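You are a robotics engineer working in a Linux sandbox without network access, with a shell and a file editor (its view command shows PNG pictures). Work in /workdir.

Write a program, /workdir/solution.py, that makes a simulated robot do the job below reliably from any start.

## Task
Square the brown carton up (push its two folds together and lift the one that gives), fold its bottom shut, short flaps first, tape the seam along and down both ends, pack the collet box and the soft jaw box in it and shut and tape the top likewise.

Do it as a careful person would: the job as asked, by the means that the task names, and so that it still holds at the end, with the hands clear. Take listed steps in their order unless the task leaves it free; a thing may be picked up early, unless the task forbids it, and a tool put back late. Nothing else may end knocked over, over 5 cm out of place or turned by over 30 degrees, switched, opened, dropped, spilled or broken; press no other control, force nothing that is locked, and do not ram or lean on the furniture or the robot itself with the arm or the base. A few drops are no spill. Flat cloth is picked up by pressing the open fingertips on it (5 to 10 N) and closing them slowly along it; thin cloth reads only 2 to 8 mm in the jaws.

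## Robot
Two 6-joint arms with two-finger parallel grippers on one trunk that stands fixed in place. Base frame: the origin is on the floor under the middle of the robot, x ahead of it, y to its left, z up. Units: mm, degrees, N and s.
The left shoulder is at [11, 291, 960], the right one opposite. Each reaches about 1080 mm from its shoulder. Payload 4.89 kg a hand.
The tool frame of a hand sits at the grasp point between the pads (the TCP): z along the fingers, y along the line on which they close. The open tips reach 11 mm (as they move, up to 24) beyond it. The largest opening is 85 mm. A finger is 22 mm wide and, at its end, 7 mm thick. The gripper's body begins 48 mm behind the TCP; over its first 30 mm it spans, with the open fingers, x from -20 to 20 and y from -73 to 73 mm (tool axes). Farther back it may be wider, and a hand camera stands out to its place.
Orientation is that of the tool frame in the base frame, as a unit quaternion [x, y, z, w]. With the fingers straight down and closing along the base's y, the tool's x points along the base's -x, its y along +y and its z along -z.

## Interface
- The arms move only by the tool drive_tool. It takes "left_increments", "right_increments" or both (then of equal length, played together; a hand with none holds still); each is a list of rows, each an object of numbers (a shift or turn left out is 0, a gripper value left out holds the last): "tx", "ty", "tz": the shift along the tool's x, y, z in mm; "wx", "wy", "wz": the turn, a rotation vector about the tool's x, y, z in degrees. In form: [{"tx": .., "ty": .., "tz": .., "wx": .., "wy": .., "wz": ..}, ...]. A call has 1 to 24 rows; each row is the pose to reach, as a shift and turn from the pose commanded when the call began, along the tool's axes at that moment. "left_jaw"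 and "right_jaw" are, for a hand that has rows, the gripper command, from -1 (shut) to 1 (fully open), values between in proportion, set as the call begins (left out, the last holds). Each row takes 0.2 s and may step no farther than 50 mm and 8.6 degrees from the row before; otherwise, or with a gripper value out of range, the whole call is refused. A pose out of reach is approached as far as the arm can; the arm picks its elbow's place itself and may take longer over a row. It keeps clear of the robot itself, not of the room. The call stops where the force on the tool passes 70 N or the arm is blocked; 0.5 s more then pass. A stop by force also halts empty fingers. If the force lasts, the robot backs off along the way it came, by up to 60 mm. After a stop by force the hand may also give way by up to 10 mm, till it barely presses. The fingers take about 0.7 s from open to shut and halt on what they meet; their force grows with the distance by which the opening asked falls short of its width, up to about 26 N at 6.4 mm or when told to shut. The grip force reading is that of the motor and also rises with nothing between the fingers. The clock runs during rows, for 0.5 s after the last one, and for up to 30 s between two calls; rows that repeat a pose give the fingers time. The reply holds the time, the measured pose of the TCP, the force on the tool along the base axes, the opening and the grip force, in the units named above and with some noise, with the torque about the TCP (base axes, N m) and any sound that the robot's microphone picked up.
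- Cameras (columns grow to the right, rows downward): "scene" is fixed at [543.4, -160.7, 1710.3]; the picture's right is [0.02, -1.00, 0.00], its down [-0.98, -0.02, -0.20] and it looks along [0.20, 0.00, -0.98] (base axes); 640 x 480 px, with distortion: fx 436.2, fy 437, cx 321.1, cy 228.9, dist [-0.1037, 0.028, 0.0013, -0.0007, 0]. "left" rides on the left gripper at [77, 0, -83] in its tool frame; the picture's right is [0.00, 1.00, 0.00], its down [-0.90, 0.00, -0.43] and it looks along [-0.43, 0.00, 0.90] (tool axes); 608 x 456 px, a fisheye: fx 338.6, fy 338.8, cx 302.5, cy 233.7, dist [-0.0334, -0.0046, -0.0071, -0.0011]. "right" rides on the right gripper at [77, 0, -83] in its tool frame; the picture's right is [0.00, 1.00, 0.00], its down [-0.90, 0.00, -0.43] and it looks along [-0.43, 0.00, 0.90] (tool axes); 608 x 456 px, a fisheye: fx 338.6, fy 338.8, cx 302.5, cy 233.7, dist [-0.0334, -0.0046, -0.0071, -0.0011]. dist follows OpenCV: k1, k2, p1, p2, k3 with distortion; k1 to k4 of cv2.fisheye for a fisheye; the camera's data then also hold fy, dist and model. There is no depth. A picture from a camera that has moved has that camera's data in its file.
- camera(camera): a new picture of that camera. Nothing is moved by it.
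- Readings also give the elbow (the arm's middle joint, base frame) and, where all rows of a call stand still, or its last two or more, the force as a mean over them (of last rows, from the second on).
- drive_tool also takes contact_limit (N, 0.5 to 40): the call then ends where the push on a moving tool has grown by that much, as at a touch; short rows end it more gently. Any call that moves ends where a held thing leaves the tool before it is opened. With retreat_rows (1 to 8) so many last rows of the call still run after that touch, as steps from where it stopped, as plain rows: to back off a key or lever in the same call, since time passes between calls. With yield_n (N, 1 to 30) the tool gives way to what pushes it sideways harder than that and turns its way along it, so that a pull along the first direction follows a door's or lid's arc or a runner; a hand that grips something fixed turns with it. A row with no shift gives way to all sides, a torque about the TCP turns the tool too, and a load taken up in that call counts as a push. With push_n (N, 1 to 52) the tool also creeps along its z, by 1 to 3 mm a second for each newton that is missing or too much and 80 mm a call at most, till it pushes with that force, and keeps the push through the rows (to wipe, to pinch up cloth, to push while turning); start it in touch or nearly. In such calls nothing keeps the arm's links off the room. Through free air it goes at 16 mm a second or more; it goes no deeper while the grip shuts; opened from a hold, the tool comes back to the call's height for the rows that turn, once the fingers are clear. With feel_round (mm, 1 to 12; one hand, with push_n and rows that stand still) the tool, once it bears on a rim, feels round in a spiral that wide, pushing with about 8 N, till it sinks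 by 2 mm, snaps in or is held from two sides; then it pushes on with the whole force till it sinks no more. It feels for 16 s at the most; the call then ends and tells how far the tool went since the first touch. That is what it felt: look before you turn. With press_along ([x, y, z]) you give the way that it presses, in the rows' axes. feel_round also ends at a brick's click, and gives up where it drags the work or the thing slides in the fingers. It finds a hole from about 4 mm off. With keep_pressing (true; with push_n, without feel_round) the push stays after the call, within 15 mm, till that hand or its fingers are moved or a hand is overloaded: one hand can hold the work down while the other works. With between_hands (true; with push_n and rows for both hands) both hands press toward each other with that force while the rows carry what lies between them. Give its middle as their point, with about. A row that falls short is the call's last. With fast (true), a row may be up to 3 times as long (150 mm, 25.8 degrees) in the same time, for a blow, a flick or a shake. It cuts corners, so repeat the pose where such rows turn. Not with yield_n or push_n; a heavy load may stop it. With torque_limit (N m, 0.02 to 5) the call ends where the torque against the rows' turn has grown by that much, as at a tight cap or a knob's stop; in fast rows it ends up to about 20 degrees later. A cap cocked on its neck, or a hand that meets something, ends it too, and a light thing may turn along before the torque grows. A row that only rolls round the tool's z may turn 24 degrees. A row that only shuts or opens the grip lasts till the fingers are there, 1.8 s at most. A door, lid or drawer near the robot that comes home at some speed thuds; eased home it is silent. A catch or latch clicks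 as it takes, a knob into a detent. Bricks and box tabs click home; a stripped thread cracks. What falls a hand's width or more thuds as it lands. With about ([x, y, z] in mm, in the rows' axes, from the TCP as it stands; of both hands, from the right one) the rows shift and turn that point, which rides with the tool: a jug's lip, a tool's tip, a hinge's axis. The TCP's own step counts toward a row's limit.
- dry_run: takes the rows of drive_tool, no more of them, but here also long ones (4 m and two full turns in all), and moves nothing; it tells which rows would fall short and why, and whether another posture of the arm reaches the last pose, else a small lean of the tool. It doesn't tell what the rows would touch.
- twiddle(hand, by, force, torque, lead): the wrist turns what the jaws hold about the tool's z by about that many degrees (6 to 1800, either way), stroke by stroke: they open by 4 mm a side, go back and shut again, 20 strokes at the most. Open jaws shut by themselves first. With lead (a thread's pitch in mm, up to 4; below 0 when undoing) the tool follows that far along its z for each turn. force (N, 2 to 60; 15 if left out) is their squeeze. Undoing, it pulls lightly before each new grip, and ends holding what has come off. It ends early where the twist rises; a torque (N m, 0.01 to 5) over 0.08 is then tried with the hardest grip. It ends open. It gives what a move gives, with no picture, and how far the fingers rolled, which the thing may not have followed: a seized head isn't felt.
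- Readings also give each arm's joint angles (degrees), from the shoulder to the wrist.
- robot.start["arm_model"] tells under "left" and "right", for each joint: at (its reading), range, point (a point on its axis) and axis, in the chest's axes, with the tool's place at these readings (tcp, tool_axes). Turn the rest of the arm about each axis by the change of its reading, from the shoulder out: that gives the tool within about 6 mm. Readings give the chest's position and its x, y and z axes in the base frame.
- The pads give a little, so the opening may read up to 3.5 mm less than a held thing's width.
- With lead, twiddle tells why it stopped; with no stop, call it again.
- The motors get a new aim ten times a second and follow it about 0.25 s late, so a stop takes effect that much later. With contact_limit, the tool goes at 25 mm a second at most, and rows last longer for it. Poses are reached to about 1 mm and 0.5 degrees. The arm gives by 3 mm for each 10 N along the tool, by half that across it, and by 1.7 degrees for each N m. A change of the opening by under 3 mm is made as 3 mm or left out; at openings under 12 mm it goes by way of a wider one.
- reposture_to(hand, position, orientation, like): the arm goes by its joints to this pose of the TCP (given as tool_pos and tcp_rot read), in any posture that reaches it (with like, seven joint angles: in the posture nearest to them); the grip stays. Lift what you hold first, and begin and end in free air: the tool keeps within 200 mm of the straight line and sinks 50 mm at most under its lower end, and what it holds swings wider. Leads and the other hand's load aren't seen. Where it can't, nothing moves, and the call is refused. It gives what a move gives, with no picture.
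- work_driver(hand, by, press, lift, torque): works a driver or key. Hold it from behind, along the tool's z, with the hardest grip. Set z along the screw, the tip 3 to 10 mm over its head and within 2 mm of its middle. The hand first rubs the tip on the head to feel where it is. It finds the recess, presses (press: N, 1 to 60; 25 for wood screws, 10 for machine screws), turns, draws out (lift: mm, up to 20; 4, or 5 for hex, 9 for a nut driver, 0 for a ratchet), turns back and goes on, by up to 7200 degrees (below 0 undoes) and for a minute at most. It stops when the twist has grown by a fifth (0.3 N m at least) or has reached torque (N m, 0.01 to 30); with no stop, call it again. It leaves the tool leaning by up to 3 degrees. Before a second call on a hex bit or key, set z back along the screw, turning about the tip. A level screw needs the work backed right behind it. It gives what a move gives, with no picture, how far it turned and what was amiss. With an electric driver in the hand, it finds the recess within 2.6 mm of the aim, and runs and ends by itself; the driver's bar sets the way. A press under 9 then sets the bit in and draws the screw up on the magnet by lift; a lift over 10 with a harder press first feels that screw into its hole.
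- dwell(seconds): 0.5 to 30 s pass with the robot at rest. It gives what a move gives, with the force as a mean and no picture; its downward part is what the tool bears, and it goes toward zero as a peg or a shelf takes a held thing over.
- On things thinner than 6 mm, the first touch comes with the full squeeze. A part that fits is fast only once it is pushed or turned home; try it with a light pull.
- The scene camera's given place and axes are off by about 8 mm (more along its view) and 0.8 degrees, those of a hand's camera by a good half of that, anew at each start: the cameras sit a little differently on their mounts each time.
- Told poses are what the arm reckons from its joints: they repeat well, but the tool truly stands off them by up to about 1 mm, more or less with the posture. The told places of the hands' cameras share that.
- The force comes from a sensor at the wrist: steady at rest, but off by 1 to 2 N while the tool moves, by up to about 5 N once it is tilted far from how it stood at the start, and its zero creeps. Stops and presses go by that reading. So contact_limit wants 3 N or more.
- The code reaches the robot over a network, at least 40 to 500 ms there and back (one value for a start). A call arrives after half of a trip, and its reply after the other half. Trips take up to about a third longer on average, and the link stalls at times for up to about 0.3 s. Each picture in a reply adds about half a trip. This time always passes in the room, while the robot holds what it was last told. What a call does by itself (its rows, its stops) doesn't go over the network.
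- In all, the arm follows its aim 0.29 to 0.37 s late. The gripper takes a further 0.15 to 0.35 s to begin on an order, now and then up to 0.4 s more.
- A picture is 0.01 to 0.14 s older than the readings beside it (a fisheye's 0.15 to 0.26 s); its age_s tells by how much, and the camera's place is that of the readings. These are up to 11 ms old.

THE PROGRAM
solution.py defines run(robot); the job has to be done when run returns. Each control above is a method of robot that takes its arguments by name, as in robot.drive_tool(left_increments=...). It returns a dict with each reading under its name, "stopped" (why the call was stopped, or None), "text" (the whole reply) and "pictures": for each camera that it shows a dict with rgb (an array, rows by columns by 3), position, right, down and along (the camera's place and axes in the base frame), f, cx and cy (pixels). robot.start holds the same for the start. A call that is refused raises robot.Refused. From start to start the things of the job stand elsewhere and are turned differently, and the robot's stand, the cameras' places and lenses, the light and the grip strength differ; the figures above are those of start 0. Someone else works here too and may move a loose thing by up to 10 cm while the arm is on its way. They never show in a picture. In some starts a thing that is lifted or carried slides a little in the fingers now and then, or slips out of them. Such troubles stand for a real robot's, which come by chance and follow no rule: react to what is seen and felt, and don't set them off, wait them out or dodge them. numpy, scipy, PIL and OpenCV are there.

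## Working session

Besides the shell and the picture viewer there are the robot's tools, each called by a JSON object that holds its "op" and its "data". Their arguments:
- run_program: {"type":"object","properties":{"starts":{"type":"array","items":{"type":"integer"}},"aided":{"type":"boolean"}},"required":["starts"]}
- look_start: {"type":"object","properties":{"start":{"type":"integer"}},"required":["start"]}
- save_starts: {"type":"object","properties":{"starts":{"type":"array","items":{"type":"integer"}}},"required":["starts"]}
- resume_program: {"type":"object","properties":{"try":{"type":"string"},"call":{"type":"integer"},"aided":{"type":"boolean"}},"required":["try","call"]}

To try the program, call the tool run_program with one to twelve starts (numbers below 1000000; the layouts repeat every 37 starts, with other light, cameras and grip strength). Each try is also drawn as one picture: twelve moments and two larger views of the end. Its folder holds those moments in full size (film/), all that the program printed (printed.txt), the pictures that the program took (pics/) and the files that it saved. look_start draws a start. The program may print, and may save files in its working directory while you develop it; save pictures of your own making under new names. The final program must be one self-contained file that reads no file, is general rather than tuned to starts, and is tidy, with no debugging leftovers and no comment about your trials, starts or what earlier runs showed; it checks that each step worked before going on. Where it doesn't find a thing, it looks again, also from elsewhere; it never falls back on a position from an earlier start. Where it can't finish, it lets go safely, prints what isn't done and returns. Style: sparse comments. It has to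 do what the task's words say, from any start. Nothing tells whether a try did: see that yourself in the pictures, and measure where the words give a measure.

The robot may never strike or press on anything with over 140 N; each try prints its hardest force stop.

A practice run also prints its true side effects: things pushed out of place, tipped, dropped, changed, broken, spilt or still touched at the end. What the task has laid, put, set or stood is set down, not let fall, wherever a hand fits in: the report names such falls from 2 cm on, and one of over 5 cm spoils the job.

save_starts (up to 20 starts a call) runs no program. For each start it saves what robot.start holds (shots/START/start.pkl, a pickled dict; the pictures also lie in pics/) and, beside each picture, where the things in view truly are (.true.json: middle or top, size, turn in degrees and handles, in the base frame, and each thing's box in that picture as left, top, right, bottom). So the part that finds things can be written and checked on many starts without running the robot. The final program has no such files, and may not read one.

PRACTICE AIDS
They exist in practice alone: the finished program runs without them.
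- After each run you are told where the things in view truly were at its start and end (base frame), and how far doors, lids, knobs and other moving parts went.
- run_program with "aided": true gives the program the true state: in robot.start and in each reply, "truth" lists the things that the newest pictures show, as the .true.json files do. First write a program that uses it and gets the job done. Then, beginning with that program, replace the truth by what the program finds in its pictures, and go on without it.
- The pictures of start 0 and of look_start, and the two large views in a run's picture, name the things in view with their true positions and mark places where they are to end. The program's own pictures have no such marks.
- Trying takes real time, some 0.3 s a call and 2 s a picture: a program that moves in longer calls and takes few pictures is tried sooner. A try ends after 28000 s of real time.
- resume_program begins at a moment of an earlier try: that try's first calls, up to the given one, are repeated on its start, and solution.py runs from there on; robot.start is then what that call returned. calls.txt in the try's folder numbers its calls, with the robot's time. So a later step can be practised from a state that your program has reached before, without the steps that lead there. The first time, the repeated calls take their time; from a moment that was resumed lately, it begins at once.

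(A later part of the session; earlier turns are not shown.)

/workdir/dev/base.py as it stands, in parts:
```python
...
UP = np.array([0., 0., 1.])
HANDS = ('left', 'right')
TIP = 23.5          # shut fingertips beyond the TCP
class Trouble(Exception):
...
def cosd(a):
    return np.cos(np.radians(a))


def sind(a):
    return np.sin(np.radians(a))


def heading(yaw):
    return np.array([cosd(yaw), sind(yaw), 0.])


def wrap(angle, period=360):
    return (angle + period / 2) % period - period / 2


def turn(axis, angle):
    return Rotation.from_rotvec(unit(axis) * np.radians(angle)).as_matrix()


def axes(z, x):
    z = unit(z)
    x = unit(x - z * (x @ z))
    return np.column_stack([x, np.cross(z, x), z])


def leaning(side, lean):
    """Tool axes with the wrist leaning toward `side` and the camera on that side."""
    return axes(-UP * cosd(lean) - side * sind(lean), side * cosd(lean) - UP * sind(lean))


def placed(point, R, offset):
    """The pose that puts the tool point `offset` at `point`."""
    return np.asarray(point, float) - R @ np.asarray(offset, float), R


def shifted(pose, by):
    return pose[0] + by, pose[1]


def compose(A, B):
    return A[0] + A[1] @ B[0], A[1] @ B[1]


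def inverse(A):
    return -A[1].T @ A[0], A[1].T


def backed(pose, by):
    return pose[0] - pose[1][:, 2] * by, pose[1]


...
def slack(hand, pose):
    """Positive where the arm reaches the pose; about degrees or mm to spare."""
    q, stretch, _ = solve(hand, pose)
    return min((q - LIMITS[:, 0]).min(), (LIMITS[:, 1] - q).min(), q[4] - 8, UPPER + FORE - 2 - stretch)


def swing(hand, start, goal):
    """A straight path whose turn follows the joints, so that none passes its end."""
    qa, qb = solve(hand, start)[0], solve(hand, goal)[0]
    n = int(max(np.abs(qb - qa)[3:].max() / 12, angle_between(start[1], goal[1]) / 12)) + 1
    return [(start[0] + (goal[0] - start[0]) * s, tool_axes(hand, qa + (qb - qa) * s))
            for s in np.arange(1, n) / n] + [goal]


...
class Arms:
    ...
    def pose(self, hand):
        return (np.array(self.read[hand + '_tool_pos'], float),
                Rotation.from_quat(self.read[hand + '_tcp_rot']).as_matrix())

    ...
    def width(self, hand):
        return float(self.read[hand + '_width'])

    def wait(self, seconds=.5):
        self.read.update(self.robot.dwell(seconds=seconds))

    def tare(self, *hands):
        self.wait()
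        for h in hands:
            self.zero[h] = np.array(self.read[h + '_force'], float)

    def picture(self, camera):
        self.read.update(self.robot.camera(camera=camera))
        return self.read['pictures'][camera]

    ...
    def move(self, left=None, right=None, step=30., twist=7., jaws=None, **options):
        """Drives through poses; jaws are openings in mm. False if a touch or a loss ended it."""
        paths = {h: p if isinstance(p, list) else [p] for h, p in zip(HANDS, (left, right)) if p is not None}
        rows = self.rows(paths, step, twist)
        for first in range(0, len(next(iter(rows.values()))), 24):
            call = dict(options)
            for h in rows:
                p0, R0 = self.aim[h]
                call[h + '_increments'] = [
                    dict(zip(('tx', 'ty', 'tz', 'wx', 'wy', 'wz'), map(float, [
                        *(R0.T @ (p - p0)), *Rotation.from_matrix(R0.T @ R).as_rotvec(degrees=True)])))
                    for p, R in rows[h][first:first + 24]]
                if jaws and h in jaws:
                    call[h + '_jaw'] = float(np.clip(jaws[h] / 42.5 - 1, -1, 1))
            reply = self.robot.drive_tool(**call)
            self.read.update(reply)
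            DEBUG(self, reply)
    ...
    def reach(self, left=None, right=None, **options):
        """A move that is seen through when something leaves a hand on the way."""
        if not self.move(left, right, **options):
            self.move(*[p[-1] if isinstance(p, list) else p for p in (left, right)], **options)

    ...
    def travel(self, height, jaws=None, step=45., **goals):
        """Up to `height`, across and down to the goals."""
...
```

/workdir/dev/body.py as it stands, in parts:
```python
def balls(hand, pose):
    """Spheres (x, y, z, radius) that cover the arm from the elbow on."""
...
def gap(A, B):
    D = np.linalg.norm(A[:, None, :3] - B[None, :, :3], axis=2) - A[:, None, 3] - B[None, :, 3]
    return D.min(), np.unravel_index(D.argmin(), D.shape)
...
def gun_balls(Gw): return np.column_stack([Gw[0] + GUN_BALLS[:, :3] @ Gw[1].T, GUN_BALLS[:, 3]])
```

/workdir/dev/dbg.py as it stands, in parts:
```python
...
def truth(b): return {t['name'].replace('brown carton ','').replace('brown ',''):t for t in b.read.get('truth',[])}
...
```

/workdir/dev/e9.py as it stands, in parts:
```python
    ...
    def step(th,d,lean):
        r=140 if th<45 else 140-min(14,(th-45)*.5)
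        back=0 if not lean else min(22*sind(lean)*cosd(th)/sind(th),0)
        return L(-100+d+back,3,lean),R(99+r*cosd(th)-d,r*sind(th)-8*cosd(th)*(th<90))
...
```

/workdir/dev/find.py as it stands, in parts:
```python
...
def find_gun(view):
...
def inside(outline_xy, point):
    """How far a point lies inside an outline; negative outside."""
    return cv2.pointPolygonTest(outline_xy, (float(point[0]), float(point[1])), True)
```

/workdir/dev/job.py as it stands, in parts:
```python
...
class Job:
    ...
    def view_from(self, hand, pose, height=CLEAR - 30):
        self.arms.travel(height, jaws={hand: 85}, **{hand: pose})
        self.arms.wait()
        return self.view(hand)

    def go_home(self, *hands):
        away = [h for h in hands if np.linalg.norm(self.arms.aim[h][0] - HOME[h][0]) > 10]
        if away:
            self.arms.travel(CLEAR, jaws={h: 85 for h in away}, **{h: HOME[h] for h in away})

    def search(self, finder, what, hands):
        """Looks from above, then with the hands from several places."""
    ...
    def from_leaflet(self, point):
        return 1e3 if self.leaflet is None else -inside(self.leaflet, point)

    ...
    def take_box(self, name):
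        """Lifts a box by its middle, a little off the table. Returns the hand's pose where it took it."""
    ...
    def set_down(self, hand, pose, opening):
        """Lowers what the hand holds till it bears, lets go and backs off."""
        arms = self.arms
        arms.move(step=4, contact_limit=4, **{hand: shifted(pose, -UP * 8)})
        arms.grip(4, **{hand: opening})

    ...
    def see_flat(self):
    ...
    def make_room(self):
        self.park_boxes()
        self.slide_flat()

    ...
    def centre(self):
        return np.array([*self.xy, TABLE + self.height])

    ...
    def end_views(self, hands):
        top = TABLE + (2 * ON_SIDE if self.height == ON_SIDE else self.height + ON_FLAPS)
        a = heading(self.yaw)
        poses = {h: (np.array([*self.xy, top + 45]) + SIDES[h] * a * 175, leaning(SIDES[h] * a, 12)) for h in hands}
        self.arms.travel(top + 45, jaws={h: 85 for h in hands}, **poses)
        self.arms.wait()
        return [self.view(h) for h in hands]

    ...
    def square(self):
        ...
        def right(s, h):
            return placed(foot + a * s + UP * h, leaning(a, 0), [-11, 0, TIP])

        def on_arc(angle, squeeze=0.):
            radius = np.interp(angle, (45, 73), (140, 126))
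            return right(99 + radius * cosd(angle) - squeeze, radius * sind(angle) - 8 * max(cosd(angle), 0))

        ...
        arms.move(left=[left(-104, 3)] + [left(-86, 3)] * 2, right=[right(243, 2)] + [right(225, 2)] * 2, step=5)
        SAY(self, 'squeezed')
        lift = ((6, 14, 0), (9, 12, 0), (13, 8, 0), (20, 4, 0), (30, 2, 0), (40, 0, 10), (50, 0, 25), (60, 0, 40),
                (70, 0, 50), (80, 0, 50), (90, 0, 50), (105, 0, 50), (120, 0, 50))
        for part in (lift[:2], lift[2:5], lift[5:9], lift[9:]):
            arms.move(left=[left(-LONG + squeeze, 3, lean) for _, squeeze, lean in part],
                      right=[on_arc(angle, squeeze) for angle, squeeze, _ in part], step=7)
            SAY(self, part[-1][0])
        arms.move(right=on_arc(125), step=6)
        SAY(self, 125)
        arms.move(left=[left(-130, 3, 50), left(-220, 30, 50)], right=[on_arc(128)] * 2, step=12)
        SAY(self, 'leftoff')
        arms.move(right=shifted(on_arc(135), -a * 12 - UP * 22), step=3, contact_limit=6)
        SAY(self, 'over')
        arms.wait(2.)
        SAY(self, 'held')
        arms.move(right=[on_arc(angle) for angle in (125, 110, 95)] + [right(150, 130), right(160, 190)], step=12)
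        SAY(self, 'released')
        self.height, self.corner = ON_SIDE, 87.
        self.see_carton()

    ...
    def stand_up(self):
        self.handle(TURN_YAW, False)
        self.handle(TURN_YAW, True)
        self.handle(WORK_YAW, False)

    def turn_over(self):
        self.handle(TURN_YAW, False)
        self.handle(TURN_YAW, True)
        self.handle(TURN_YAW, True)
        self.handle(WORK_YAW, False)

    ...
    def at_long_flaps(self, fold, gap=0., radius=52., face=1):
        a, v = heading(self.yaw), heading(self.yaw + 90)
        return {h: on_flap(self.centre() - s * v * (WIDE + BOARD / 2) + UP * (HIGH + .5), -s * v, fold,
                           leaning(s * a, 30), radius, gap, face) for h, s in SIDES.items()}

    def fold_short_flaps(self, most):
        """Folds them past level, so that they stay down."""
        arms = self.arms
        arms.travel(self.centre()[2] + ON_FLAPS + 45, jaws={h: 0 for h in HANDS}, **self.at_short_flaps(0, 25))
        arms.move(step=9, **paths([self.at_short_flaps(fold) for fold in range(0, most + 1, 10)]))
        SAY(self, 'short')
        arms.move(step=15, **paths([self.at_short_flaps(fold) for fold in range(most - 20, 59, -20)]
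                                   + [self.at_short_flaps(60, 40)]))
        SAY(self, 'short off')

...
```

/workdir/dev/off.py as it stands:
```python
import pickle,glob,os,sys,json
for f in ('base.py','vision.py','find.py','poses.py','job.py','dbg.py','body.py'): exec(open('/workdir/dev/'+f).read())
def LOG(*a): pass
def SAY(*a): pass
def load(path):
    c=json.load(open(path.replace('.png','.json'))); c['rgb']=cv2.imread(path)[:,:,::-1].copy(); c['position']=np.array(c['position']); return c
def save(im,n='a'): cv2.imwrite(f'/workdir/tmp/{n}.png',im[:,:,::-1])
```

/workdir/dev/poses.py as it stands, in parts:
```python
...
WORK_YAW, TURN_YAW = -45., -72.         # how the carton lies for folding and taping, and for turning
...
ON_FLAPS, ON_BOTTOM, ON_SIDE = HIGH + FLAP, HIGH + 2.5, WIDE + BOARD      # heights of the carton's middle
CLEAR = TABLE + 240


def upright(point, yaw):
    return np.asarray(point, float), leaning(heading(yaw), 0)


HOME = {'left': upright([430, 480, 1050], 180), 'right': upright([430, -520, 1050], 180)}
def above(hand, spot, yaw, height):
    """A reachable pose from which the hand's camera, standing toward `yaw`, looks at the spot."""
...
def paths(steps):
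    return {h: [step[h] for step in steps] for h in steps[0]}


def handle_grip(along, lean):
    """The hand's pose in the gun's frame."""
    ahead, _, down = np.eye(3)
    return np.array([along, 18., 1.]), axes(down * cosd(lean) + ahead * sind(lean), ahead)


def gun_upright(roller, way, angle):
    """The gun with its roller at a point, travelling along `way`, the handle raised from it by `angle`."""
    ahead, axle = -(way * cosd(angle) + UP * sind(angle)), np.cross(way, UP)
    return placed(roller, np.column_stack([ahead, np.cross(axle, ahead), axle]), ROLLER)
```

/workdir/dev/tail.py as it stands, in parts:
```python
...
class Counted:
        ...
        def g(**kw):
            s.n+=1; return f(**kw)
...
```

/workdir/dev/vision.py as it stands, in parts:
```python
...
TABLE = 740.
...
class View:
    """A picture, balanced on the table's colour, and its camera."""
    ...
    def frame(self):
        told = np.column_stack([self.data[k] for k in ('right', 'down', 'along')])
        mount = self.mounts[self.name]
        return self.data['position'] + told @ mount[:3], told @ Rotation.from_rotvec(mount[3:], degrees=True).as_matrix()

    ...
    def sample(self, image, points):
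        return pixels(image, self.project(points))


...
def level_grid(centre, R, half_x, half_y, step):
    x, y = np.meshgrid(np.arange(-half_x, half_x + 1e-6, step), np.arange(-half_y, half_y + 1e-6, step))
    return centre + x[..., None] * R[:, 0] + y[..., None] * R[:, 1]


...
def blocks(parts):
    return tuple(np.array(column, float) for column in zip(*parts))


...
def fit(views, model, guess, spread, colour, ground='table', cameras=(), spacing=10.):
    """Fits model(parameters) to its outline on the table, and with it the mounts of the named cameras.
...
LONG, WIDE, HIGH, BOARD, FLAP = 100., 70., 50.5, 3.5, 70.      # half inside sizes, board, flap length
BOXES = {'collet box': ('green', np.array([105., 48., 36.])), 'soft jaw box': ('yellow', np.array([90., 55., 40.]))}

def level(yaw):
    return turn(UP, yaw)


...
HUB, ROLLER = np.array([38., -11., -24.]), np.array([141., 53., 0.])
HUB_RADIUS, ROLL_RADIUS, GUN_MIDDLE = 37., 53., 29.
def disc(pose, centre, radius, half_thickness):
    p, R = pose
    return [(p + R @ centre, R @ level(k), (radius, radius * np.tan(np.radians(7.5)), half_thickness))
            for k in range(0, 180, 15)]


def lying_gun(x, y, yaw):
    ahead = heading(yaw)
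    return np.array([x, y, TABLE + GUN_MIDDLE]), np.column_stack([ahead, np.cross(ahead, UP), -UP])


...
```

```bash
cd /workdir/dev; python3 - <<'E'
import re
s=open('job.py').read()
old=s[s.index("        arms.move(right=on_arc(125), step=6)"):s.index("        self.height, self.corner = ON_SIDE, 87.")]
new='''        arms.move(right=on_arc(125), step=6)
        SAY(self, 125)
        arms.wait(SET_TIME)
        SAY(self, 'held')
        arms.move(right=[on_arc(angle) for angle in (110, 95, 85)], step=12)
        SAY(self, 'released')
        arms.move(left=[left(-130, 3, 50), left(-200, 30, 50)], right=[right(140, 130), right(160, 190)], step=12)
        SAY(self, 'leftoff')
'''
s=s.replace(old,new)
s=s[:s.index("    def fold_short_flaps(self, most):")]
s+='''    def bend_flaps(self, at, folds, **options):
        """Bends two flaps through the folds, lets the creases take a set, and goes back the same way."""
        arms = self.arms
        steps = [at(fold) for fold in folds]
        arms.travel(self.centre()[2] + ON_FLAPS + 45, jaws={h: 0 for h in HANDS}, **at(folds[0], 20))
        bent = arms.move(step=8, **paths(steps), **options)
        SAY(self, f'bent {bent}')
        if bent:
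            arms.wait(SET_TIME)
        reached = int(np.argmin([np.linalg.norm(step['left'][0] - arms.aim['left'][0]) for step in steps]))
        back = [fold for fold in folds[:reached][::-2] if abs(fold) >= .4 * abs(folds[reached])] or folds[:1]
        arms.move(step=15, **paths([at(fold) for fold in back] + [at(back[-1], 25)]))
        SAY(self, 'off')
        return bent

    def tuck(self):
        """The right hand holds both short flaps down while the left creases the far flap over them."""
        arms = self.arms
        a, v = heading(self.yaw), heading(self.yaw + 90)
        hold = upright(self.centre() - v * 25 + UP * (HIGH + 7), self.yaw - 90)
        corner = self.centre() + v * (WIDE + BOARD / 2) - a * (LONG - 11) + UP * HIGH

        def on_corner(fold):
            way = UP * cosd(fold) - v * sind(fold)
            return corner + way * 60, axes(a * cosd(30) - way * sind(30), -a * sind(30) - way * cosd(30))

        first = self.upper[2]
        arms.travel(self.centre()[2] + ON_FLAPS + 45, jaws={'left': 50, 'right': 85},
                    left=backed(on_corner(first), 50), right=backed(hold, 50))
        arms.move(left=on_corner(first), right=hold, step=8)
        arms.grip(4, left=0)
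        SAY(self, f"pinched {arms.width('left')}")
        arms.move(left=[on_corner(fold) for fold in np.linspace(first, 70, 16)], step=10)
        SAY(self, 'rolled')
        arms.move(right=backed(hold, 110))
        arms.wait(SET_TIME)
        SAY(self, 'held')
        arms.move(left=[on_corner(fold) for fold in (60, 50, 40)], step=10)
        arms.grip(left=30)
        arms.reach(left=backed(on_corner(40), 55), step=15)
        SAY(self, 'tucked')
        self.upper[2] = 38

    def fold_long_flaps(self):
        first = int(min(self.upper[::2]) // 10 * 10)
        return self.bend_flaps(self.at_long_flaps, range(first, 91, 10), contact_limit=16)

    def shut(self, short_fold):
        self.bend_flaps(self.at_short_flaps, range(0, short_fold + 1, short_fold // 15))
        self.upper[1::2] = .58 * short_fold
        self.see_carton()
        for attempt in range(3):
            if attempt or .58 * short_fold < 85:
                self.tuck()
                self.see_carton()
            folded = self.fold_long_flaps()
            if folded:
                self.upper = np.array([52, 89, 52, 89.])
            self.see_carton()
            if folded:
                return
        raise Trouble('the long flaps jam')

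    def fold_bottom(self):
        self.shut(150)

    def fold_top(self):
        self.shut(120)

    # ------------------------------------------------------------ packing

    def splay(self):
        self.bend_flaps(lambda fold, gap=0.: self.at_long_flaps(fold, gap, 58., -1), range(0, -51, -10))
        self.upper[::2] = -27
        self.see_carton()

    def put_in(self, name, along):
        """Sets a box down crosswise in the carton, tilted a little to keep the knuckles off the end."""
        arms = self.arms
        size = self.boxes[name][1]
        self.take_box(name)
        self.see_carton(('right',))
        self.go_home('right')
        a, v = heading(self.yaw), heading(self.yaw + 90)
        R = turn(v, -12 * np.sign(along)) @ leaning(-v, 0)
        middle = self.centre() + a * along + v * 6 + UP * (size[2] / 2 - FLOOR + 5)
        down = placed(middle, R, [8, 0, size[2] / 2 - 3])
        over = shifted(down, UP * (FLOOR + ON_FLAPS + 15))
        if arms.travel(over[0][2], left=over):
            SAY(self, 'over')
            if arms.move(left=shifted(down, UP * 10), step=8, contact_limit=8):
                SAY(self, 'near')
                self.set_down('left', down, size[1] + 14)
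                SAY(self, f"down {arms.aim['left'][0] - down[0]}")
        arms.reach(left=over, step=20)
        SAY(self, 'out')

    def pack(self):
        self.splay()
        for name, along in (('collet box', -34), ('soft jaw box', 36)):
            self.put_in(name, along)
        self.see_carton()

    # ------------------------------------------------------------ the tape gun

    def see_gun(self):
        for attempt in range(3):
            found = find_gun(self.view_from('right', above('right', self.gun, 200 + 25 * attempt, 200)))
            if found is not None:
                self.gun = found
                LOG(self, 'gun', found, truth(self.arms).get('red tape gun', {}).get('centre'), truth(self.arms).get('red tape gun', {}).get('yaw'))
                return
            self.gun = self.search(find_gun, 'tape gun', ('right',))
        raise Trouble('the tape gun is not seen from near')

    def grip_handle(self, grip):
        arms = self.arms
        arms.travel(TABLE + 130, jaws={'right': 70}, right=shifted(grip, UP * 50))
        if arms.move(right=grip, step=10, contact_limit=6):
            arms.grip(5, right=0)
            if abs(arms.width('right') - HANDLE) < 5:
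                return True
        self.leave_handle()
        return False

    def leave_handle(self):
        self.arms.grip(right=70)
        self.arms.reach(right=shifted(backed(self.arms.aim['right'], 25), UP * 50))

    def slide_gun(self, goal):
        """Slides the gun on the table by the end of its handle, which the hand reaches from farther off."""
        end = compose(lying_gun(*self.gun), END_GRIP)
        skew = next((s for s in range(0, 41, 4) if slack('right', (end[0], level(-s) @ end[1])) > 8), 40)
        start = end[0], level(-skew) @ end[1]
        if self.grip_handle(start):
            self.arms.move(right=compose(lying_gun(*goal), END_GRIP), step=12, twist=3)
            self.leave_handle()
            self.gun = np.array(goal, float)

    def within_reach(self, grip, spare, spread):
        """The pose of the gun, near its home, where the hand reaches this grip."""
        def cost(change):
            pose = self.gun_home + change
            lacks = spare - slack('right', compose(lying_gun(*pose), grip)), 70 - inside(self.table, pose)
            return np.linalg.norm(change / spread) + np.maximum(lacks, 0).sum()
        return self.gun_home + min((np.array([x, y, spin], float) for x in range(-160, 1, 10) for y in (-30, 0, 30)
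                                    for spin in range(-40, 1, 4)), key=cost)

    def gun_path(self, lying):
        """From just off the table to upright beside the carton."""
        a = heading(WORK_YAW)
        lifted = shifted(lying, UP * 60)
        ready = compose(gun_upright(np.array([*self.spot, TABLE + 150]) + a * 220, -a, 128), TAPING_GRIP)
        return [lifted] + swing('right', lifted, ready)

    def see_grip(self):
        """Measures how the gun sits in the hand, from its red hub."""
        view, hand = self.view('right'), self.arms.pose('right')

        def hub(p):
            return blocks(disc(compose(hand, inverse(handle_grip(*p))), HUB, HUB_RADIUS, .5))
        p, agree, against = max((fit([view], hub, [GRIP_ALONG, GRIP_LEAN + droop, 1], [10, 10, 1], 'red', None, spacing=8.)
                                 for droop in (0, 12)), key=lambda f: f[1])
        LOG(self, 'grip', p, agree, against)
        keep(self.arms, 'grip', view.data)
        self.gun_grip = handle_grip(*p)
        return agree > 12 and abs(p[0] - GRIP_ALONG) < 20 and abs(p[1] - GRIP_LEAN) < 16

    def take_gun(self):
        arms = self.arms
        for _ in range(6):
            self.see_gun()
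            if self.gun_home is None:
                self.gun_home = self.gun
            grip = compose(lying_gun(*self.gun), TAPING_GRIP)
            if slack('right', grip) < 10:
                self.slide_gun(self.within_reach(TAPING_GRIP, 25, [50, 50, 30]))
            elif self.grip_handle(grip):
                self.see_grip()
                if arms.move(right=self.gun_path(grip), step=35, twist=8):
                    arms.wait()
                    if self.see_grip():
                        return
                    self.lay_gun_down()
        raise Trouble('the tape gun could not be taken')

    def lay_gun_down(self):
        arms = self.arms
        lying = compose(lying_gun(*self.gun), self.gun_grip)
        if arms.move(right=self.gun_path(lying)[::-1] + [shifted(lying, UP * 30)], step=35, twist=8):
            arms.move(right=shifted(lying, -UP * 6), step=5, contact_limit=5)
            SAY(self, f"laid {arms.aim['right'][0] - lying[0]}")
        self.leave_handle()

    def return_gun(self):
        for _ in range(3):
            self.see_gun()
            goal = self.within_reach(END_GRIP, 8, [30, 30, 24])
            if np.linalg.norm(self.gun[:2] - goal[:2]) < 15 and abs(wrap(self.gun[2] - goal[2])) < 5:
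                return
            self.slide_gun(goal)
        raise Trouble('the tape gun is not back in its place')

    # ------------------------------------------------------------ taping

    def tape(self):
        arms = self.arms
        self.take_gun()
        self.see_carton(('left',))
        a, v = heading(self.yaw), heading(self.yaw + 90)
        top = self.centre() + UP * ON_BOTTOM

        def gun(along, height, angle):
            return compose(gun_upright(top + a * along + UP * height, -a, angle), self.gun_grip)

        def roll(*points, **options):
            done = arms.move(right=[gun(*p) for p in points], step=8, twist=5, **options)
            p = compose(arms.pose('right'), inverse(self.gun_grip))
            SAY(self, f"{points[-1]} {level(self.yaw).T @ (p[0] + p[1] @ ROLLER - top)} {arms.read.get('heard')}")
            arms.read['heard'] = ''
            return done

        both = placed(top - a * 60 - UP * 4, leaning(-a, 20), [11, 0, 18])
        far = placed(top - a * 40 + v * 58 - UP * 4, leaning(v, 40), [11, 0, TIP])
        arms.travel(top[2] + 90, jaws={'left': 62}, left=shifted(both, UP * 55))
        arms.tare('left')
        arms.move(left=both, step=6)
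        arms.move(right=gun(135, -65, 128), step=20)
        arms.tare('right')
        roll((104, -65, 128), contact_limit=3.5)
        arms.move(left=both, right=gun(110, -65, 128), step=3)
        roll((110, -40, 128))
        roll((110, -6, 128))
        roll(*[(101.5 + 8.5 * cosd(k), -1.5 + 8.5 * sind(k), 128 - k * .35) for k in (20, 45, 70, 90)])
        roll((70, 7, 85), (30, 7, 75))
        arms.move(left=[shifted(both, UP * 60)] + swing('left', shifted(both, UP * 60), shifted(far, UP * 45)), jaws={'left': 0})
        arms.tare('left')
        arms.move(left=far, step=8)
        roll((0, 7, 65), (-50, 7, 55))
        roll((-98, 7, 45))
        roll(*[(-101.5 + 8.5 * cosd(k), -1.5 + 8.5 * sind(k), 45 - (k - 90) * .25) for k in (110, 135, 160, 180)])
        roll((-110, -40, 22))
        roll((-110, -88, 22))
        self.arms.picture('scene')
        for angle in (36, 44, 50, 56, 62):
            roll((-110, -88, angle))
        roll((-150, -88, 55))
        arms.move(left=shifted(far, UP * 20), right=[gun(-150, -88, 55)], step=10)
        arms.move(right=[gun(-150, 50, 55), gun(0, 60, 75), gun(200, 50, 128)], step=35)
        self.lay_gun_down()
        self.upper[:] = 90
        for view in self.see_carton():
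            keep(arms, 'taped', view.data)

    def finish(self):
        self.return_gun()
        self.go_home(*HANDS)
'''
open('job.py','w').write(s)
s=open('poses.py').read()
s=s.replace("CLEAR = TABLE + 240\n","CLEAR = TABLE + 240\nFLOOR = 45.         # the inside floor below the carton's middle\nSET_TIME = 7.       # seconds for a bent crease to take its set\n")
s=s.replace('''def handle_grip(along, lean):
    """The hand's pose in the gun's frame."""
    ahead, _, down = np.eye(3)
    return np.array([along, 18., 1.]), axes(down * cosd(lean) + ahead * sind(lean), ahead)
''','''def handle_grip(along, lean, depth=1.):
    """The hand's pose in the gun's frame."""
    ahead, _, down = np.eye(3)
    return np.array([along, 18., depth]), axes(down * cosd(lean) + ahead * sind(lean), ahead)


HANDLE, GRIP_ALONG, GRIP_LEAN = 22., -43., 25.
TAPING_GRIP, END_GRIP = handle_grip(GRIP_ALONG, GRIP_LEAN), handle_grip(-128., 50., -3.)
''')
open('poses.py','w').write(s)
E
cat > mock.py <<'E'
exec(open('/workdir/dev/off.py').read())
def keep(*a): pass
def DEBUG(*a): pass
LAY=pickle.load(open('/workdir/tmp/lay2.pkl','rb'))
class Fake:
    def __init__(s):
        s.P={h:HOME[h] for h in HANDS}; s.log=[]; s.tag=''; s.w={'left':85,'right':85}; s.start=s.rd(); s.calls=0; s.t=0; s.job=None
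    def rd(s):
        d={'stopped':None,'clock':0,'pictures':{k:None for k in ('scene',)+HANDS}}
        for h in HANDS:
            d[h+'_tool_pos']=s.P[h][0]; d[h+'_tcp_rot']=Rotation.from_matrix(s.P[h][1]).as_quat(); d[h+'_force']=[0,0,0]; d[h+'_width']=s.w[h]
        return d
    def dwell(s,seconds): s.t+=seconds; s.calls+=1; return s.rd()
    def camera(s,camera): s.calls+=1; return s.rd()
    def drive_tool(s,**k):
        P0=dict(s.P); n=max(len(k.get(h+'_increments',[])) for h in HANDS); s.calls+=1; s.t+=.2*n+.8
        import inspect
        tag='/'.join(f.function+(':%d'%f.lineno if f.function in ('tape','tuck') else '') for f in inspect.stack(0)[1:][::-1] if f.function in Job.__dict__)
        for h in HANDS:
            if h+'_jaw' in k: s.w[h]=max((k[h+'_jaw']+1)*42.5,22 if h=='right' else 50)
        for i in range(n):
            for h in HANDS:
                if h+'_increments' in k:
                    r=k[h+'_increments'][i]
                    s.P[h]=compose(P0[h],(np.array([r['tx'],r['ty'],r['tz']]),Rotation.from_rotvec([r['wx'],r['wy'],r['wz']],degrees=True).as_matrix()))
            s.log.append((tag,dict(s.P),s.job.holding))
        return s.rd()
class MJ(Job):
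    holding=False
    def view(s,c): return None
    def see_carton(s,hands=HANDS): s.end_views(hands); return []
    def see_gun(s): s.view_from('right', above('right', s.gun, 200, 200))
    def see_box(s,name): s.view_from('left', above('left', s.boxes[name][0], 225, 170))
    def see_grip(s): s.gun_grip=TAPING_GRIP; s.holding=True; return True
    def leave_handle(s): s.holding=False; Job.leave_handle(s)
def make(k):
    l=LAY[k]; r=Fake(); j=MJ(r); r.job=j
    j.table,j.leaflet,j.gun,j.spot=l['table'],l['leaflet'],l['gun'].copy(),l['spot']
    j.xy,j.yaw=j.spot,-45.; j.height=ON_FLAPS; j.corner=90
    a,v=level(-45)[:2,:2].T
    j.boxes={'collet box':(np.array([*(j.spot-a*250+v*180),45]),BOXES['collet box'][1]),'soft jaw box':(np.array([*(j.spot-a*400+v*0),45]),BOXES['soft jaw box'][1])}
    return r,j
def report(r,j,out):
    for tag,P,held in r.log:
        B={h:balls(h,P[h]) for h in HANDS}; d=out.setdefault(tag,{})
        def m(k,x): d[k]=min(d.get(k,999),x)
        m('sL',slack('left',P['left'])); m('sR',slack('right',P['right'])); m('gap',gap(B['left'],B['right'])[0])
        A=np.vstack([B['left'][:-3],B['right'][:-3]])
        if held:
            G=gun_balls(compose(P['right'],inverse(TAPING_GRIP))); m('gun',gap(G,B['left'])[0]); m('gunz',(G[:,2]-G[:,3]).min()-TABLE); A=np.vstack([A,G])
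        m('z',(A[:,2]-A[:,3]).min()-TABLE)
        if j.leaflet is not None:
            m('leaf',min([max(j.from_leaflet(b[:2])-b[3],b[2]-b[3]-TABLE-275) for b in A if b[2]-b[3]<TABLE+400]+[999]))
E
python3 - <<'E'
exec(open('/workdir/dev/mock.py').read())
out={}
for k in (1,13,18,21,31,36,2,23):
    r,j=make(k)
    j.fold_bottom(); j.tape(); j.turn_over(); j.pack(); j.fold_top(); j.tape(); j.finish()
    print(k,r.calls,round(r.t),j.height,j.gun-j.gun_home)
    report(r,j,out)
for t,d in out.items():
    if min(d['sL'],d['sR'])<8 or d['gap']<50 or d.get('gun',99)<30 or d['z']<20 or d['leaf']<30: print(t,{k:round(x) for k,x in d.items()})
E
```

```text
1 233 594 53.0 [0. 0. 0.]
13 231 586 53.0 [-10.   0.  -8.]
18 233 599 53.0 [0. 0. 0.]
21 233 597 53.0 [ 0.  0. -4.]
31 231 590 53.0 [  0.   0. -16.]
36 235 609 53.0 [  0.   0. -16.]
2 211 537 53.0 [0. 0. 0.]
23 231 584 53.0 [0. 0. 0.]
fold_bottom/shut/bend_flaps {'sL': 42, 'sR': -33, 'gap': 43, 'z': 162, 'leaf': 68}
fold_bottom/shut/see_carton/end_views {'sL': 55, 'sR': -23, 'gap': 46, 'z': 162, 'leaf': 85}
fold_bottom/shut/fold_long_flaps/bend_flaps {'sL': 55, 'sR': -23, 'gap': 4, 'z': 162, 'leaf': 50}
tape:531/take_gun/see_gun/view_from {'sL': 49, 'sR': -23, 'gap': 229, 'z': 136, 'leaf': 126}
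tape:531/take_gun {'sL': 49, 'sR': 13, 'gap': 241, 'gun': 349, 'gunz': 23, 'z': 23, 'leaf': -4}
tape:558 {'sL': 56, 'sR': 34, 'gap': 35, 'gun': 17, 'gunz': 119, 'z': 119, 'leaf': 73}
tape:559 {'sL': 31, 'sR': 40, 'gap': 5, 'gun': 3, 'gunz': 127, 'z': 127, 'leaf': -10}
tape:561 {'sL': 32, 'sR': 40, 'gap': 78, 'gun': 49, 'gunz': 127, 'z': 123, 'leaf': -34}
tape:562 {'sL': 37, 'sR': 37, 'gap': 80, 'gun': 25, 'gunz': 126, 'z': 123, 'leaf': -34}
tape:563 {'sL': 37, 'sR': 37, 'gap': 67, 'gun': 28, 'gunz': 126, 'z': 123, 'leaf': -34}
tape:564 {'sL': 37, 'sR': 32, 'gap': 52, 'gun': 50, 'gunz': 109, 'z': 83, 'leaf': -34}
tape:565 {'sL': 37, 'sR': 27, 'gap': 67, 'gun': 66, 'gunz': 71, 'z': 43, 'leaf': -34}
tape:566 {'sL': 37, 'sR': 23, 'gap': 83, 'gun': 68, 'gunz': 23, 'z': -5, 'leaf': -34}
tape:569 {'sL': 37, 'sR': 24, 'gap': 100, 'gun': 27, 'gunz': 23, 'z': 5, 'leaf': -34}
tape:570 {'sL': 37, 'sR': 37, 'gap': 98, 'gun': 30, 'gunz': 33, 'z': 33, 'leaf': -34}
tape:571 {'sL': 35, 'sR': 39, 'gap': 99, 'gun': 57, 'gunz': 33, 'z': 33, 'leaf': -34}
tape:572 {'sL': 35, 'sR': 13, 'gap': 40, 'gun': 30, 'gunz': 67, 'z': 67, 'leaf': -29}
tape:573/lay_gun_down {'sL': 35, 'sR': 13, 'gap': 268, 'gun': 180, 'gunz': -13, 'z': -13, 'leaf': -29}
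tape:573/lay_gun_down/leave_handle/leave_handle {'sL': 35, 'sR': 25, 'gap': 268, 'z': 66, 'leaf': -29}
tape:575/see_carton/end_views {'sL': 16, 'sR': -23, 'gap': 244, 'z': 162, 'leaf': -10}
turn_over/handle {'sL': 26, 'sR': -23, 'gap': 219, 'z': 31, 'leaf': -57}
turn_over/handle/see_carton/end_views {'sL': 26, 'sR': -34, 'gap': 244, 'z': 92, 'leaf': -34}
pack/splay/bend_flaps {'sL': 49, 'sR': 0, 'gap': 31, 'z': 162, 'leaf': 30}
pack/splay/see_carton/end_views {'sL': 49, 'sR': 0, 'gap': 39, 'z': 162, 'leaf': 62}
pack/put_in/take_box/see_box/view_from {'sL': 22, 'sR': 0, 'gap': 244, 'z': 162, 'leaf': 19}
pack/put_in/take_box {'sL': 15, 'sR': 0, 'gap': 338, 'z': 99, 'leaf': 7}
pack/put_in/see_carton/end_views {'sL': 18, 'sR': 0, 'gap': 363, 'z': 159, 'leaf': 7}
pack/put_in/go_home {'sL': 18, 'sR': -7, 'gap': 363, 'z': 159, 'leaf': 7}
pack/put_in {'sL': 22, 'sR': 46, 'gap': 295, 'z': 120, 'leaf': 7}
pack/put_in/set_down {'sL': 56, 'sR': 46, 'gap': 304, 'z': 102, 'leaf': 23}
pack/see_carton/end_views {'sL': 49, 'sR': 0, 'gap': 212, 'z': 162, 'leaf': 110}
fold_top/shut/bend_flaps {'sL': 41, 'sR': -11, 'gap': 54, 'z': 135, 'leaf': 82}
fold_top/shut/see_carton/end_views {'sL': 27, 'sR': 0, 'gap': 46, 'z': 131, 'leaf': 62}
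fold_top/shut/tuck:351 {'sL': 24, 'sR': 0, 'gap': 131, 'z': 137, 'leaf': 15}
fold_top/shut/tuck:353 {'sL': 24, 'sR': 61, 'gap': 93, 'z': 115, 'leaf': 17}
fold_top/shut/tuck:354 {'sL': 27, 'sR': 64, 'gap': 93, 'z': 115, 'leaf': 18}
fold_top/shut/tuck:356 {'sL': 15, 'sR': 64, 'gap': 34, 'z': 2, 'leaf': 18}
fold_top/shut/tuck:358 {'sL': 15, 'sR': 56, 'gap': 52, 'z': 2, 'leaf': 134}
fold_top/shut/tuck:361 {'sL': 18, 'sR': 56, 'gap': 74, 'z': 18, 'leaf': 123}
fold_top/shut/fold_long_flaps/bend_flaps {'sL': 49, 'sR': 0, 'gap': 4, 'z': 147, 'leaf': 25}
finish/return_gun/see_gun/view_from {'sL': 49, 'sR': 0, 'gap': 244, 'z': 136, 'leaf': 127}
finish/go_home {'sL': 42, 'sR': 1, 'gap': 233, 'z': 162, 'leaf': 108}
```

```bash
cd /workdir; python3 - <<'E'
exec(open('/workdir/dev/off.py').read())
LAY=pickle.load(open('/workdir/tmp/lay2.pkl','rb'))
for s in sorted(LAY):
    for f in glob.glob(f'/workdir/shots/{s}/pics/*.true.json'):
        t=[t for t in json.load(open(f))['things'] if 'leaflet' in t['name']]
        if t:
            t=t[0]; c=np.array(t['centre']); M=level(t['yaw'])[:2,:2].T; H=(LAY[s]['leaflet'][:,0]-c[:2])@M.T
            print(s,t['centre'],t['size'],t['yaw'],t['tilt'],t['foot_top_z'],'hull',H.min(0).round(),H.max(0).round(),'spot',(M@(LAY[s]['spot']-c[:2])).round()); break
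E
python3 - <<'E'
import cv2,numpy as np,glob
r='/workdir/runs/027_start21/pics/'
print(sorted(glob.glob(r+'*.png')))
E
```

```text
1 [929.0, 84.0, 873.0] [420.0, 193.0, 265.0] -47.0 0 [740.0, 1005.0] hull [-220.  -93.] [292. 139.] spot [ -70. -334.]
4 [968.0, 91.0, 873.0] [420.0, 193.0, 265.0] -45.0 0 [740.0, 1005.0] hull [-207.  -90.] [296. 165.] spot [-104. -329.]
5 [994.0, 138.0, 873.0] [420.0, 193.0, 265.0] -47.0 0 [740.0, 1005.0] hull [-270.  -94.] [231. 124.] spot [ -77. -344.]
8 [939.0, 143.0, 873.0] [420.0, 193.0, 265.0] -53.0 0 [740.0, 1005.0] hull [-235.  -83.] [272. 126.] spot [  -2. -324.]
18 [969.0, 7.0, 873.0] [420.0, 193.0, 265.0] -51.0 0 [740.0, 1005.0] hull [-274.  -88.] [276. 273.] spot [-151. -328.]
19 [1017.0, 9.0, 873.0] [420.0, 193.0, 265.0] -44.0 0 [740.0, 1005.0] hull [-200. -101.] [146. 101.] spot [-203. -342.]
20 [1003.0, 56.0, 873.0] [420.0, 193.0, 265.0] -45.0 0 [740.0, 1005.0] hull [-226. -104.] [278. 142.] spot [-153. -344.]
21 [1026.0, 110.0, 873.0] [420.0, 193.0, 265.0] -34.0 0 [740.0, 1005.0] hull [-257.  -93.] [265. 168.] spot [-198. -332.]
23 [898.0, 135.0, 873.0] [420.0, 193.0, 265.0] -42.0 0 [740.0, 1005.0] hull [-219. -102.] [331. 188.] spot [ -29. -300.]
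26 [1003.0, -15.0, 873.0] [420.0, 193.0, 265.0] -45.0 0 [740.0, 1005.0] hull [-208.  -74.] [324. 184.] spot [-204. -314.]
29 [1081.0, 126.0, 873.0] [420.0, 193.0, 265.0] -48.0 0 [740.0, 1005.0] hull [-216. -105.] [305. 152.] spot [-139. -387.]
32 [1002.0, 121.0, 873.0] [420.0, 193.0, 265.0] -52.0 0 [740.0, 1005.0] hull [-269. -114.] [251. 188.] spot [ -64. -355.]
34 [1009.0, 114.0, 873.0] [420.0, 193.0, 265.0] -57.0 0 [740.0, 1005.0] hull [-247.  -95.] [301. 252.] spot [ -45. -351.]
['/workdir/runs/027_start21/pics/000_left.png', '/workdir/runs/027_start21/pics/000_right.png', '/workdir/runs/027_start21/pics/000_scene.png', '/workdir/runs/027_start21/pics/002_scene.png', '/workdir/runs/027_start21/pics/006_left.png', '/workdir/runs/027_start21/pics/010_left.png', '/workdir/runs/027_start21/pics/014_left.png', '/workdir/runs/027_start21/pics/019_right.png', '/workdir/runs/027_start21/pics/023_right.png', '/workdir/runs/027_start21/pics/027_right.png', '/workdir/runs/027_start21/pics/031_scene.png', '/workdir/runs/027_start21/pics/035_left.png', '/workdir/runs/027_start21/pics/047_left.png', '/workdir/runs/027_start21/pics/050_left.png', '/workdir/runs/027_start21/pics/065_left.png', '/workdir/runs/027_start21/pics/068_left.png', '/workdir/runs/027_start21/pics/082_left.png', '/workdir/runs/027_start21/pics/087_right.png', '/workdir/runs/027_start21/pics/095_right.png', '/workdir/runs/027_start21/pics/103_right.png', '/workdir/runs/027_start21/pics/123_left.png', '/workdir/runs/027_start21/pics/124_right.png', '/workdir/runs/027_start21/pics/127_left.png', '/workdir/runs/027_start21/pics/128_right.png', '/workdir/runs/027_start21/pics/140_left.png', '/workdir/runs/027_start21/pics/141_right.png', '/workdir/runs/027_start21/pics/153_left.png', '/workdir/runs/027_start21/pics/154_right.png',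 '/workdir/runs/027_start21/pics/164_left.png', '/workdir/runs/027_start21/pics/165_right.png', '/workdir/runs/027_start21/pics/173_left.png', '/workdir/runs/027_start21/pics/174_right.png']
```

```bash
cd /workdir/dev; python3 - <<'E'
s=open('mock.py').read()
s=s[:s.index('def make(k):')]
s+='''    def see_flat(s):
        if getattr(s,'seen',0): s.xy,s.yaw=s.spot,-45.
        s.seen=1; middle = s.xy + heading(s.yaw)[:2] * WIDE; s.view_from('right', above('right', middle, 225, 230))
    def calibrate(s):
        middle = s.xy + heading(s.yaw)[:2] * WIDE
        for hand, yaws in (('left', (135, 225, 315)), ('right', (225, 135, 45))):
            for yaw in yaws: s.view_from(hand, above(hand, middle, yaw, 190))
            s.go_home(hand)
LEAF={}
for k in LAY:
    for f in glob.glob(f'/workdir/shots/{k}/pics/*.true.json'):
        for t in json.load(open(f))['things']:
            if 'leaflet' in t['name']: LEAF[k]=(np.array(t['centre']),t['yaw'])
def make(k):
    l=LAY[k]; r=Fake(); j=MJ(r); r.job=j; j.k=k
    j.table,j.leaflet,j.gun,j.spot=l['table'],l['leaflet'],l['gun'].copy(),l['spot']
    c,yaw=l['lay']['brown carton']; j.xy,j.yaw=np.array(c[:2]),yaw
    j.boxes={n:(np.array([*l['lay'][n][0][:2],l['lay'][n][1]]),BOXES[n][1]) for n in BOXES}
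    return r,j
def leafdist(k,B):
    c,yaw=LEAF[k]; q=(B[:,:3]-[c[0],c[1],TABLE])@level(yaw)
    y=np.abs(q[:,1]); z=q[:,2]; A=np.array([96.5,0]); D=np.array([-96.5,265]); P=np.column_stack([y,z])
    t=np.clip((P-A)@D/(D@D),0,1); d=np.linalg.norm(P-A-t[:,None]*D,axis=1)*np.sign((P-A)@np.array([265,96.5]))
    e=np.abs(q[:,0])-210
    return np.where(e>0,np.hypot(np.maximum(d,0),e),d)-B[:,3], 105-q[:,1]-B[:,3]
def report(r,j,out):
    for tag,P,held in r.log:
        B={h:balls(h,P[h]) for h in HANDS}; d=out.setdefault(tag,{})
        def m(k,x,i=None):
            if x<d.get(k,(999,))[0]: d[k]=(round(x),j.k,i)
        m('sL',slack('left',P['left'])); m('sR',slack('right',P['right'])); g=gap(B['left'],B['right']); m('gap',g[0],tuple(map(int,g[1])))
        A=np.vstack([B['left'],B['right']])
        if held:
            G=gun_balls(compose(P['right'],inverse(TAPING_GRIP))); g=gap(G,B['left']); m('gun',g[0],tuple(map(int,g[1]))); A=np.vstack([A,G])
        z=A[:,2]-A[:,3]-TABLE; z[[37,75]]=999; m('z',z.min(),int(z.argmin()))
        if j.k in LEAF:
            l,w=leafdist(j.k,A); m('leaf',l.min(),int(l.argmin())); m('wall',w.min(),int(w.argmin()))
LIM=dict(sL=6,sR=6,gap=45,gun=25,z=15,leaf=25,wall=30)
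def show(out):
    for t,d in out.items():
        bad={k:x for k,x in d.items() if x[0]<LIM[k]}
        if bad: print(t,bad)
def whole(ks,first=True):
    out={}
    for k in ks:
        r,j=make(k)
        try:
            j.calibrate(); j.make_room(); j.square(); j.stand_up()
            j.fold_bottom(); j.tape(); j.turn_over(); j.pack(); j.fold_top(); j.tape(); j.finish()
        except Trouble as e: print(k,'TROUBLE',e)
        report(r,j,out)
    print(r.calls,round(r.t)); show(out)
'''
open('mock.py','w').write(s)
E
python3 - <<'E'
exec(open('/workdir/dev/mock.py').read())
print(len(balls('left',HOME['left'])))
whole((21,))
E
```

```text
38
317 786
make_room/park_boxes {'leaf': (-7, 21, 34), 'wall': (-22, 21, 19)}
make_room/park_boxes/set_down {'wall': (-22, 21, 19)}
make_room/park_boxes/see_box/view_from {'wall': (-22, 21, 19)}
make_room/slide_flat/go_home {'wall': (21, 21, 19)}
square {'z': (2, 21, 33)}
fold_bottom/shut/bend_flaps {'gap': (43, 21, (34, 34))}
fold_bottom/shut/fold_long_flaps/bend_flaps {'gap': (4, 21, (34, 34))}
tape:558 {'gap': (35, 21, (31, 35)), 'gun': (17, 21, (6, 34))}
tape:559 {'gap': (5, 21, (34, 35)), 'gun': (3, 21, (3, 34))}
tape:566 {'z': (-5, 21, 62)}
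tape:569 {'z': (5, 21, 62)}
tape:573/lay_gun_down {'z': (-13, 21, 80)}
tape:575/see_carton/end_views {'sR': (-4, 21, None)}
pack/splay/bend_flaps {'gap': (31, 21, (36, 36))}
pack/splay/see_carton/end_views {'gap': (39, 21, (36, 36))}
pack/put_in/take_box/see_box/view_from {'wall': (21, 21, 19)}
pack/put_in/take_box {'wall': (-22, 21, 19)}
pack/put_in/see_carton/end_views {'wall': (-22, 21, 19)}
pack/put_in/go_home {'wall': (-22, 21, 19)}
pack/put_in {'wall': (-22, 21, 19)}
fold_top/shut/tuck:356 {'gap': (34, 21, (37, 35)), 'z': (2, 21, 24)}
fold_top/shut/tuck:358 {'z': (2, 21, 24)}
fold_top/shut/fold_long_flaps/bend_flaps {'gap': (4, 21, (34, 34))}
```

```bash
cd /workdir
ls runs/026_start13/*.pkl runs/026_start7/*.pkl | tr '\n' ' '; python3 - <<'E'
exec(open('/workdir/dev/off.py').read())
ims=[]
for f in sorted(glob.glob('/workdir/runs/026_start7/*gun.pkl')):
    d=pickle.load(open(f,'rb')); g=[t for t in d['truth'] if 'gun' in t['name']]
    if not g: continue
    g=g[0]; print(g)
    V=View('right',d['pic'],{'right':np.zeros(6)})
    P=lying_gun(*g['centre'][:2],g['yaw'])
    G=level_grid(P[0]+P[1]@[80,0,-20],P[1],110,90,.3)
    im=np.uint8(np.clip(V.sample(V.rgb,G)*1.3,0,1)*255).copy()
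    for x in range(-20,190,20):
        c=int((x+30)/.3); cv2.line(im,(c,0),(c,8),(255,255,0)); cv2.putText(im,str(x),(c-8,20),0,.4,(255,255,0))
    for y in range(-80,90,20):
        c=int((y+90)/.3); cv2.line(im,(0,c),(8,c),(255,255,0)); cv2.putText(im,str(y),(10,c+4),0,.4,(255,255,0))
    ims.append(im); print(P[1].T@(V.frame()[0]-P[0]))
save(np.hstack(ims))
E
```

```text
runs/026_start13/k000_scene.pkl runs/026_start13/k001_cal_left.pkl runs/026_start13/k002_cal_left.pkl runs/026_start13/k003_cal_left.pkl runs/026_start13/k004_box.pkl runs/026_start13/k005_box.pkl runs/026_start13/k006_cal_right.pkl runs/026_start13/k007_cal_right.pkl runs/026_start13/k008_cal_right.pkl runs/026_start7/k000_scene.pkl runs/026_start7/k001_cal_left.pkl runs/026_start7/k002_cal_left.pkl runs/026_start7/k003_cal_left.pkl runs/026_start7/k004_box.pkl runs/026_start7/k005_box.pkl runs/026_start7/k006_cal_right.pkl runs/026_start7/k007_cal_right.pkl runs/026_start7/k008_cal_right.pkl Traceback (most recent call last):
  File "<stdin>", line 16, in <module>
    return _nx.concatenate(arrs, 1, dtype=dtype, casting=casting)
           ~~~~~~~~~~~~~~~^^^^^^^^^^^^^^^^^^^^^^^^^^^^^^^^^^^^^^^
ValueError: need at least one array to concatenate
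```

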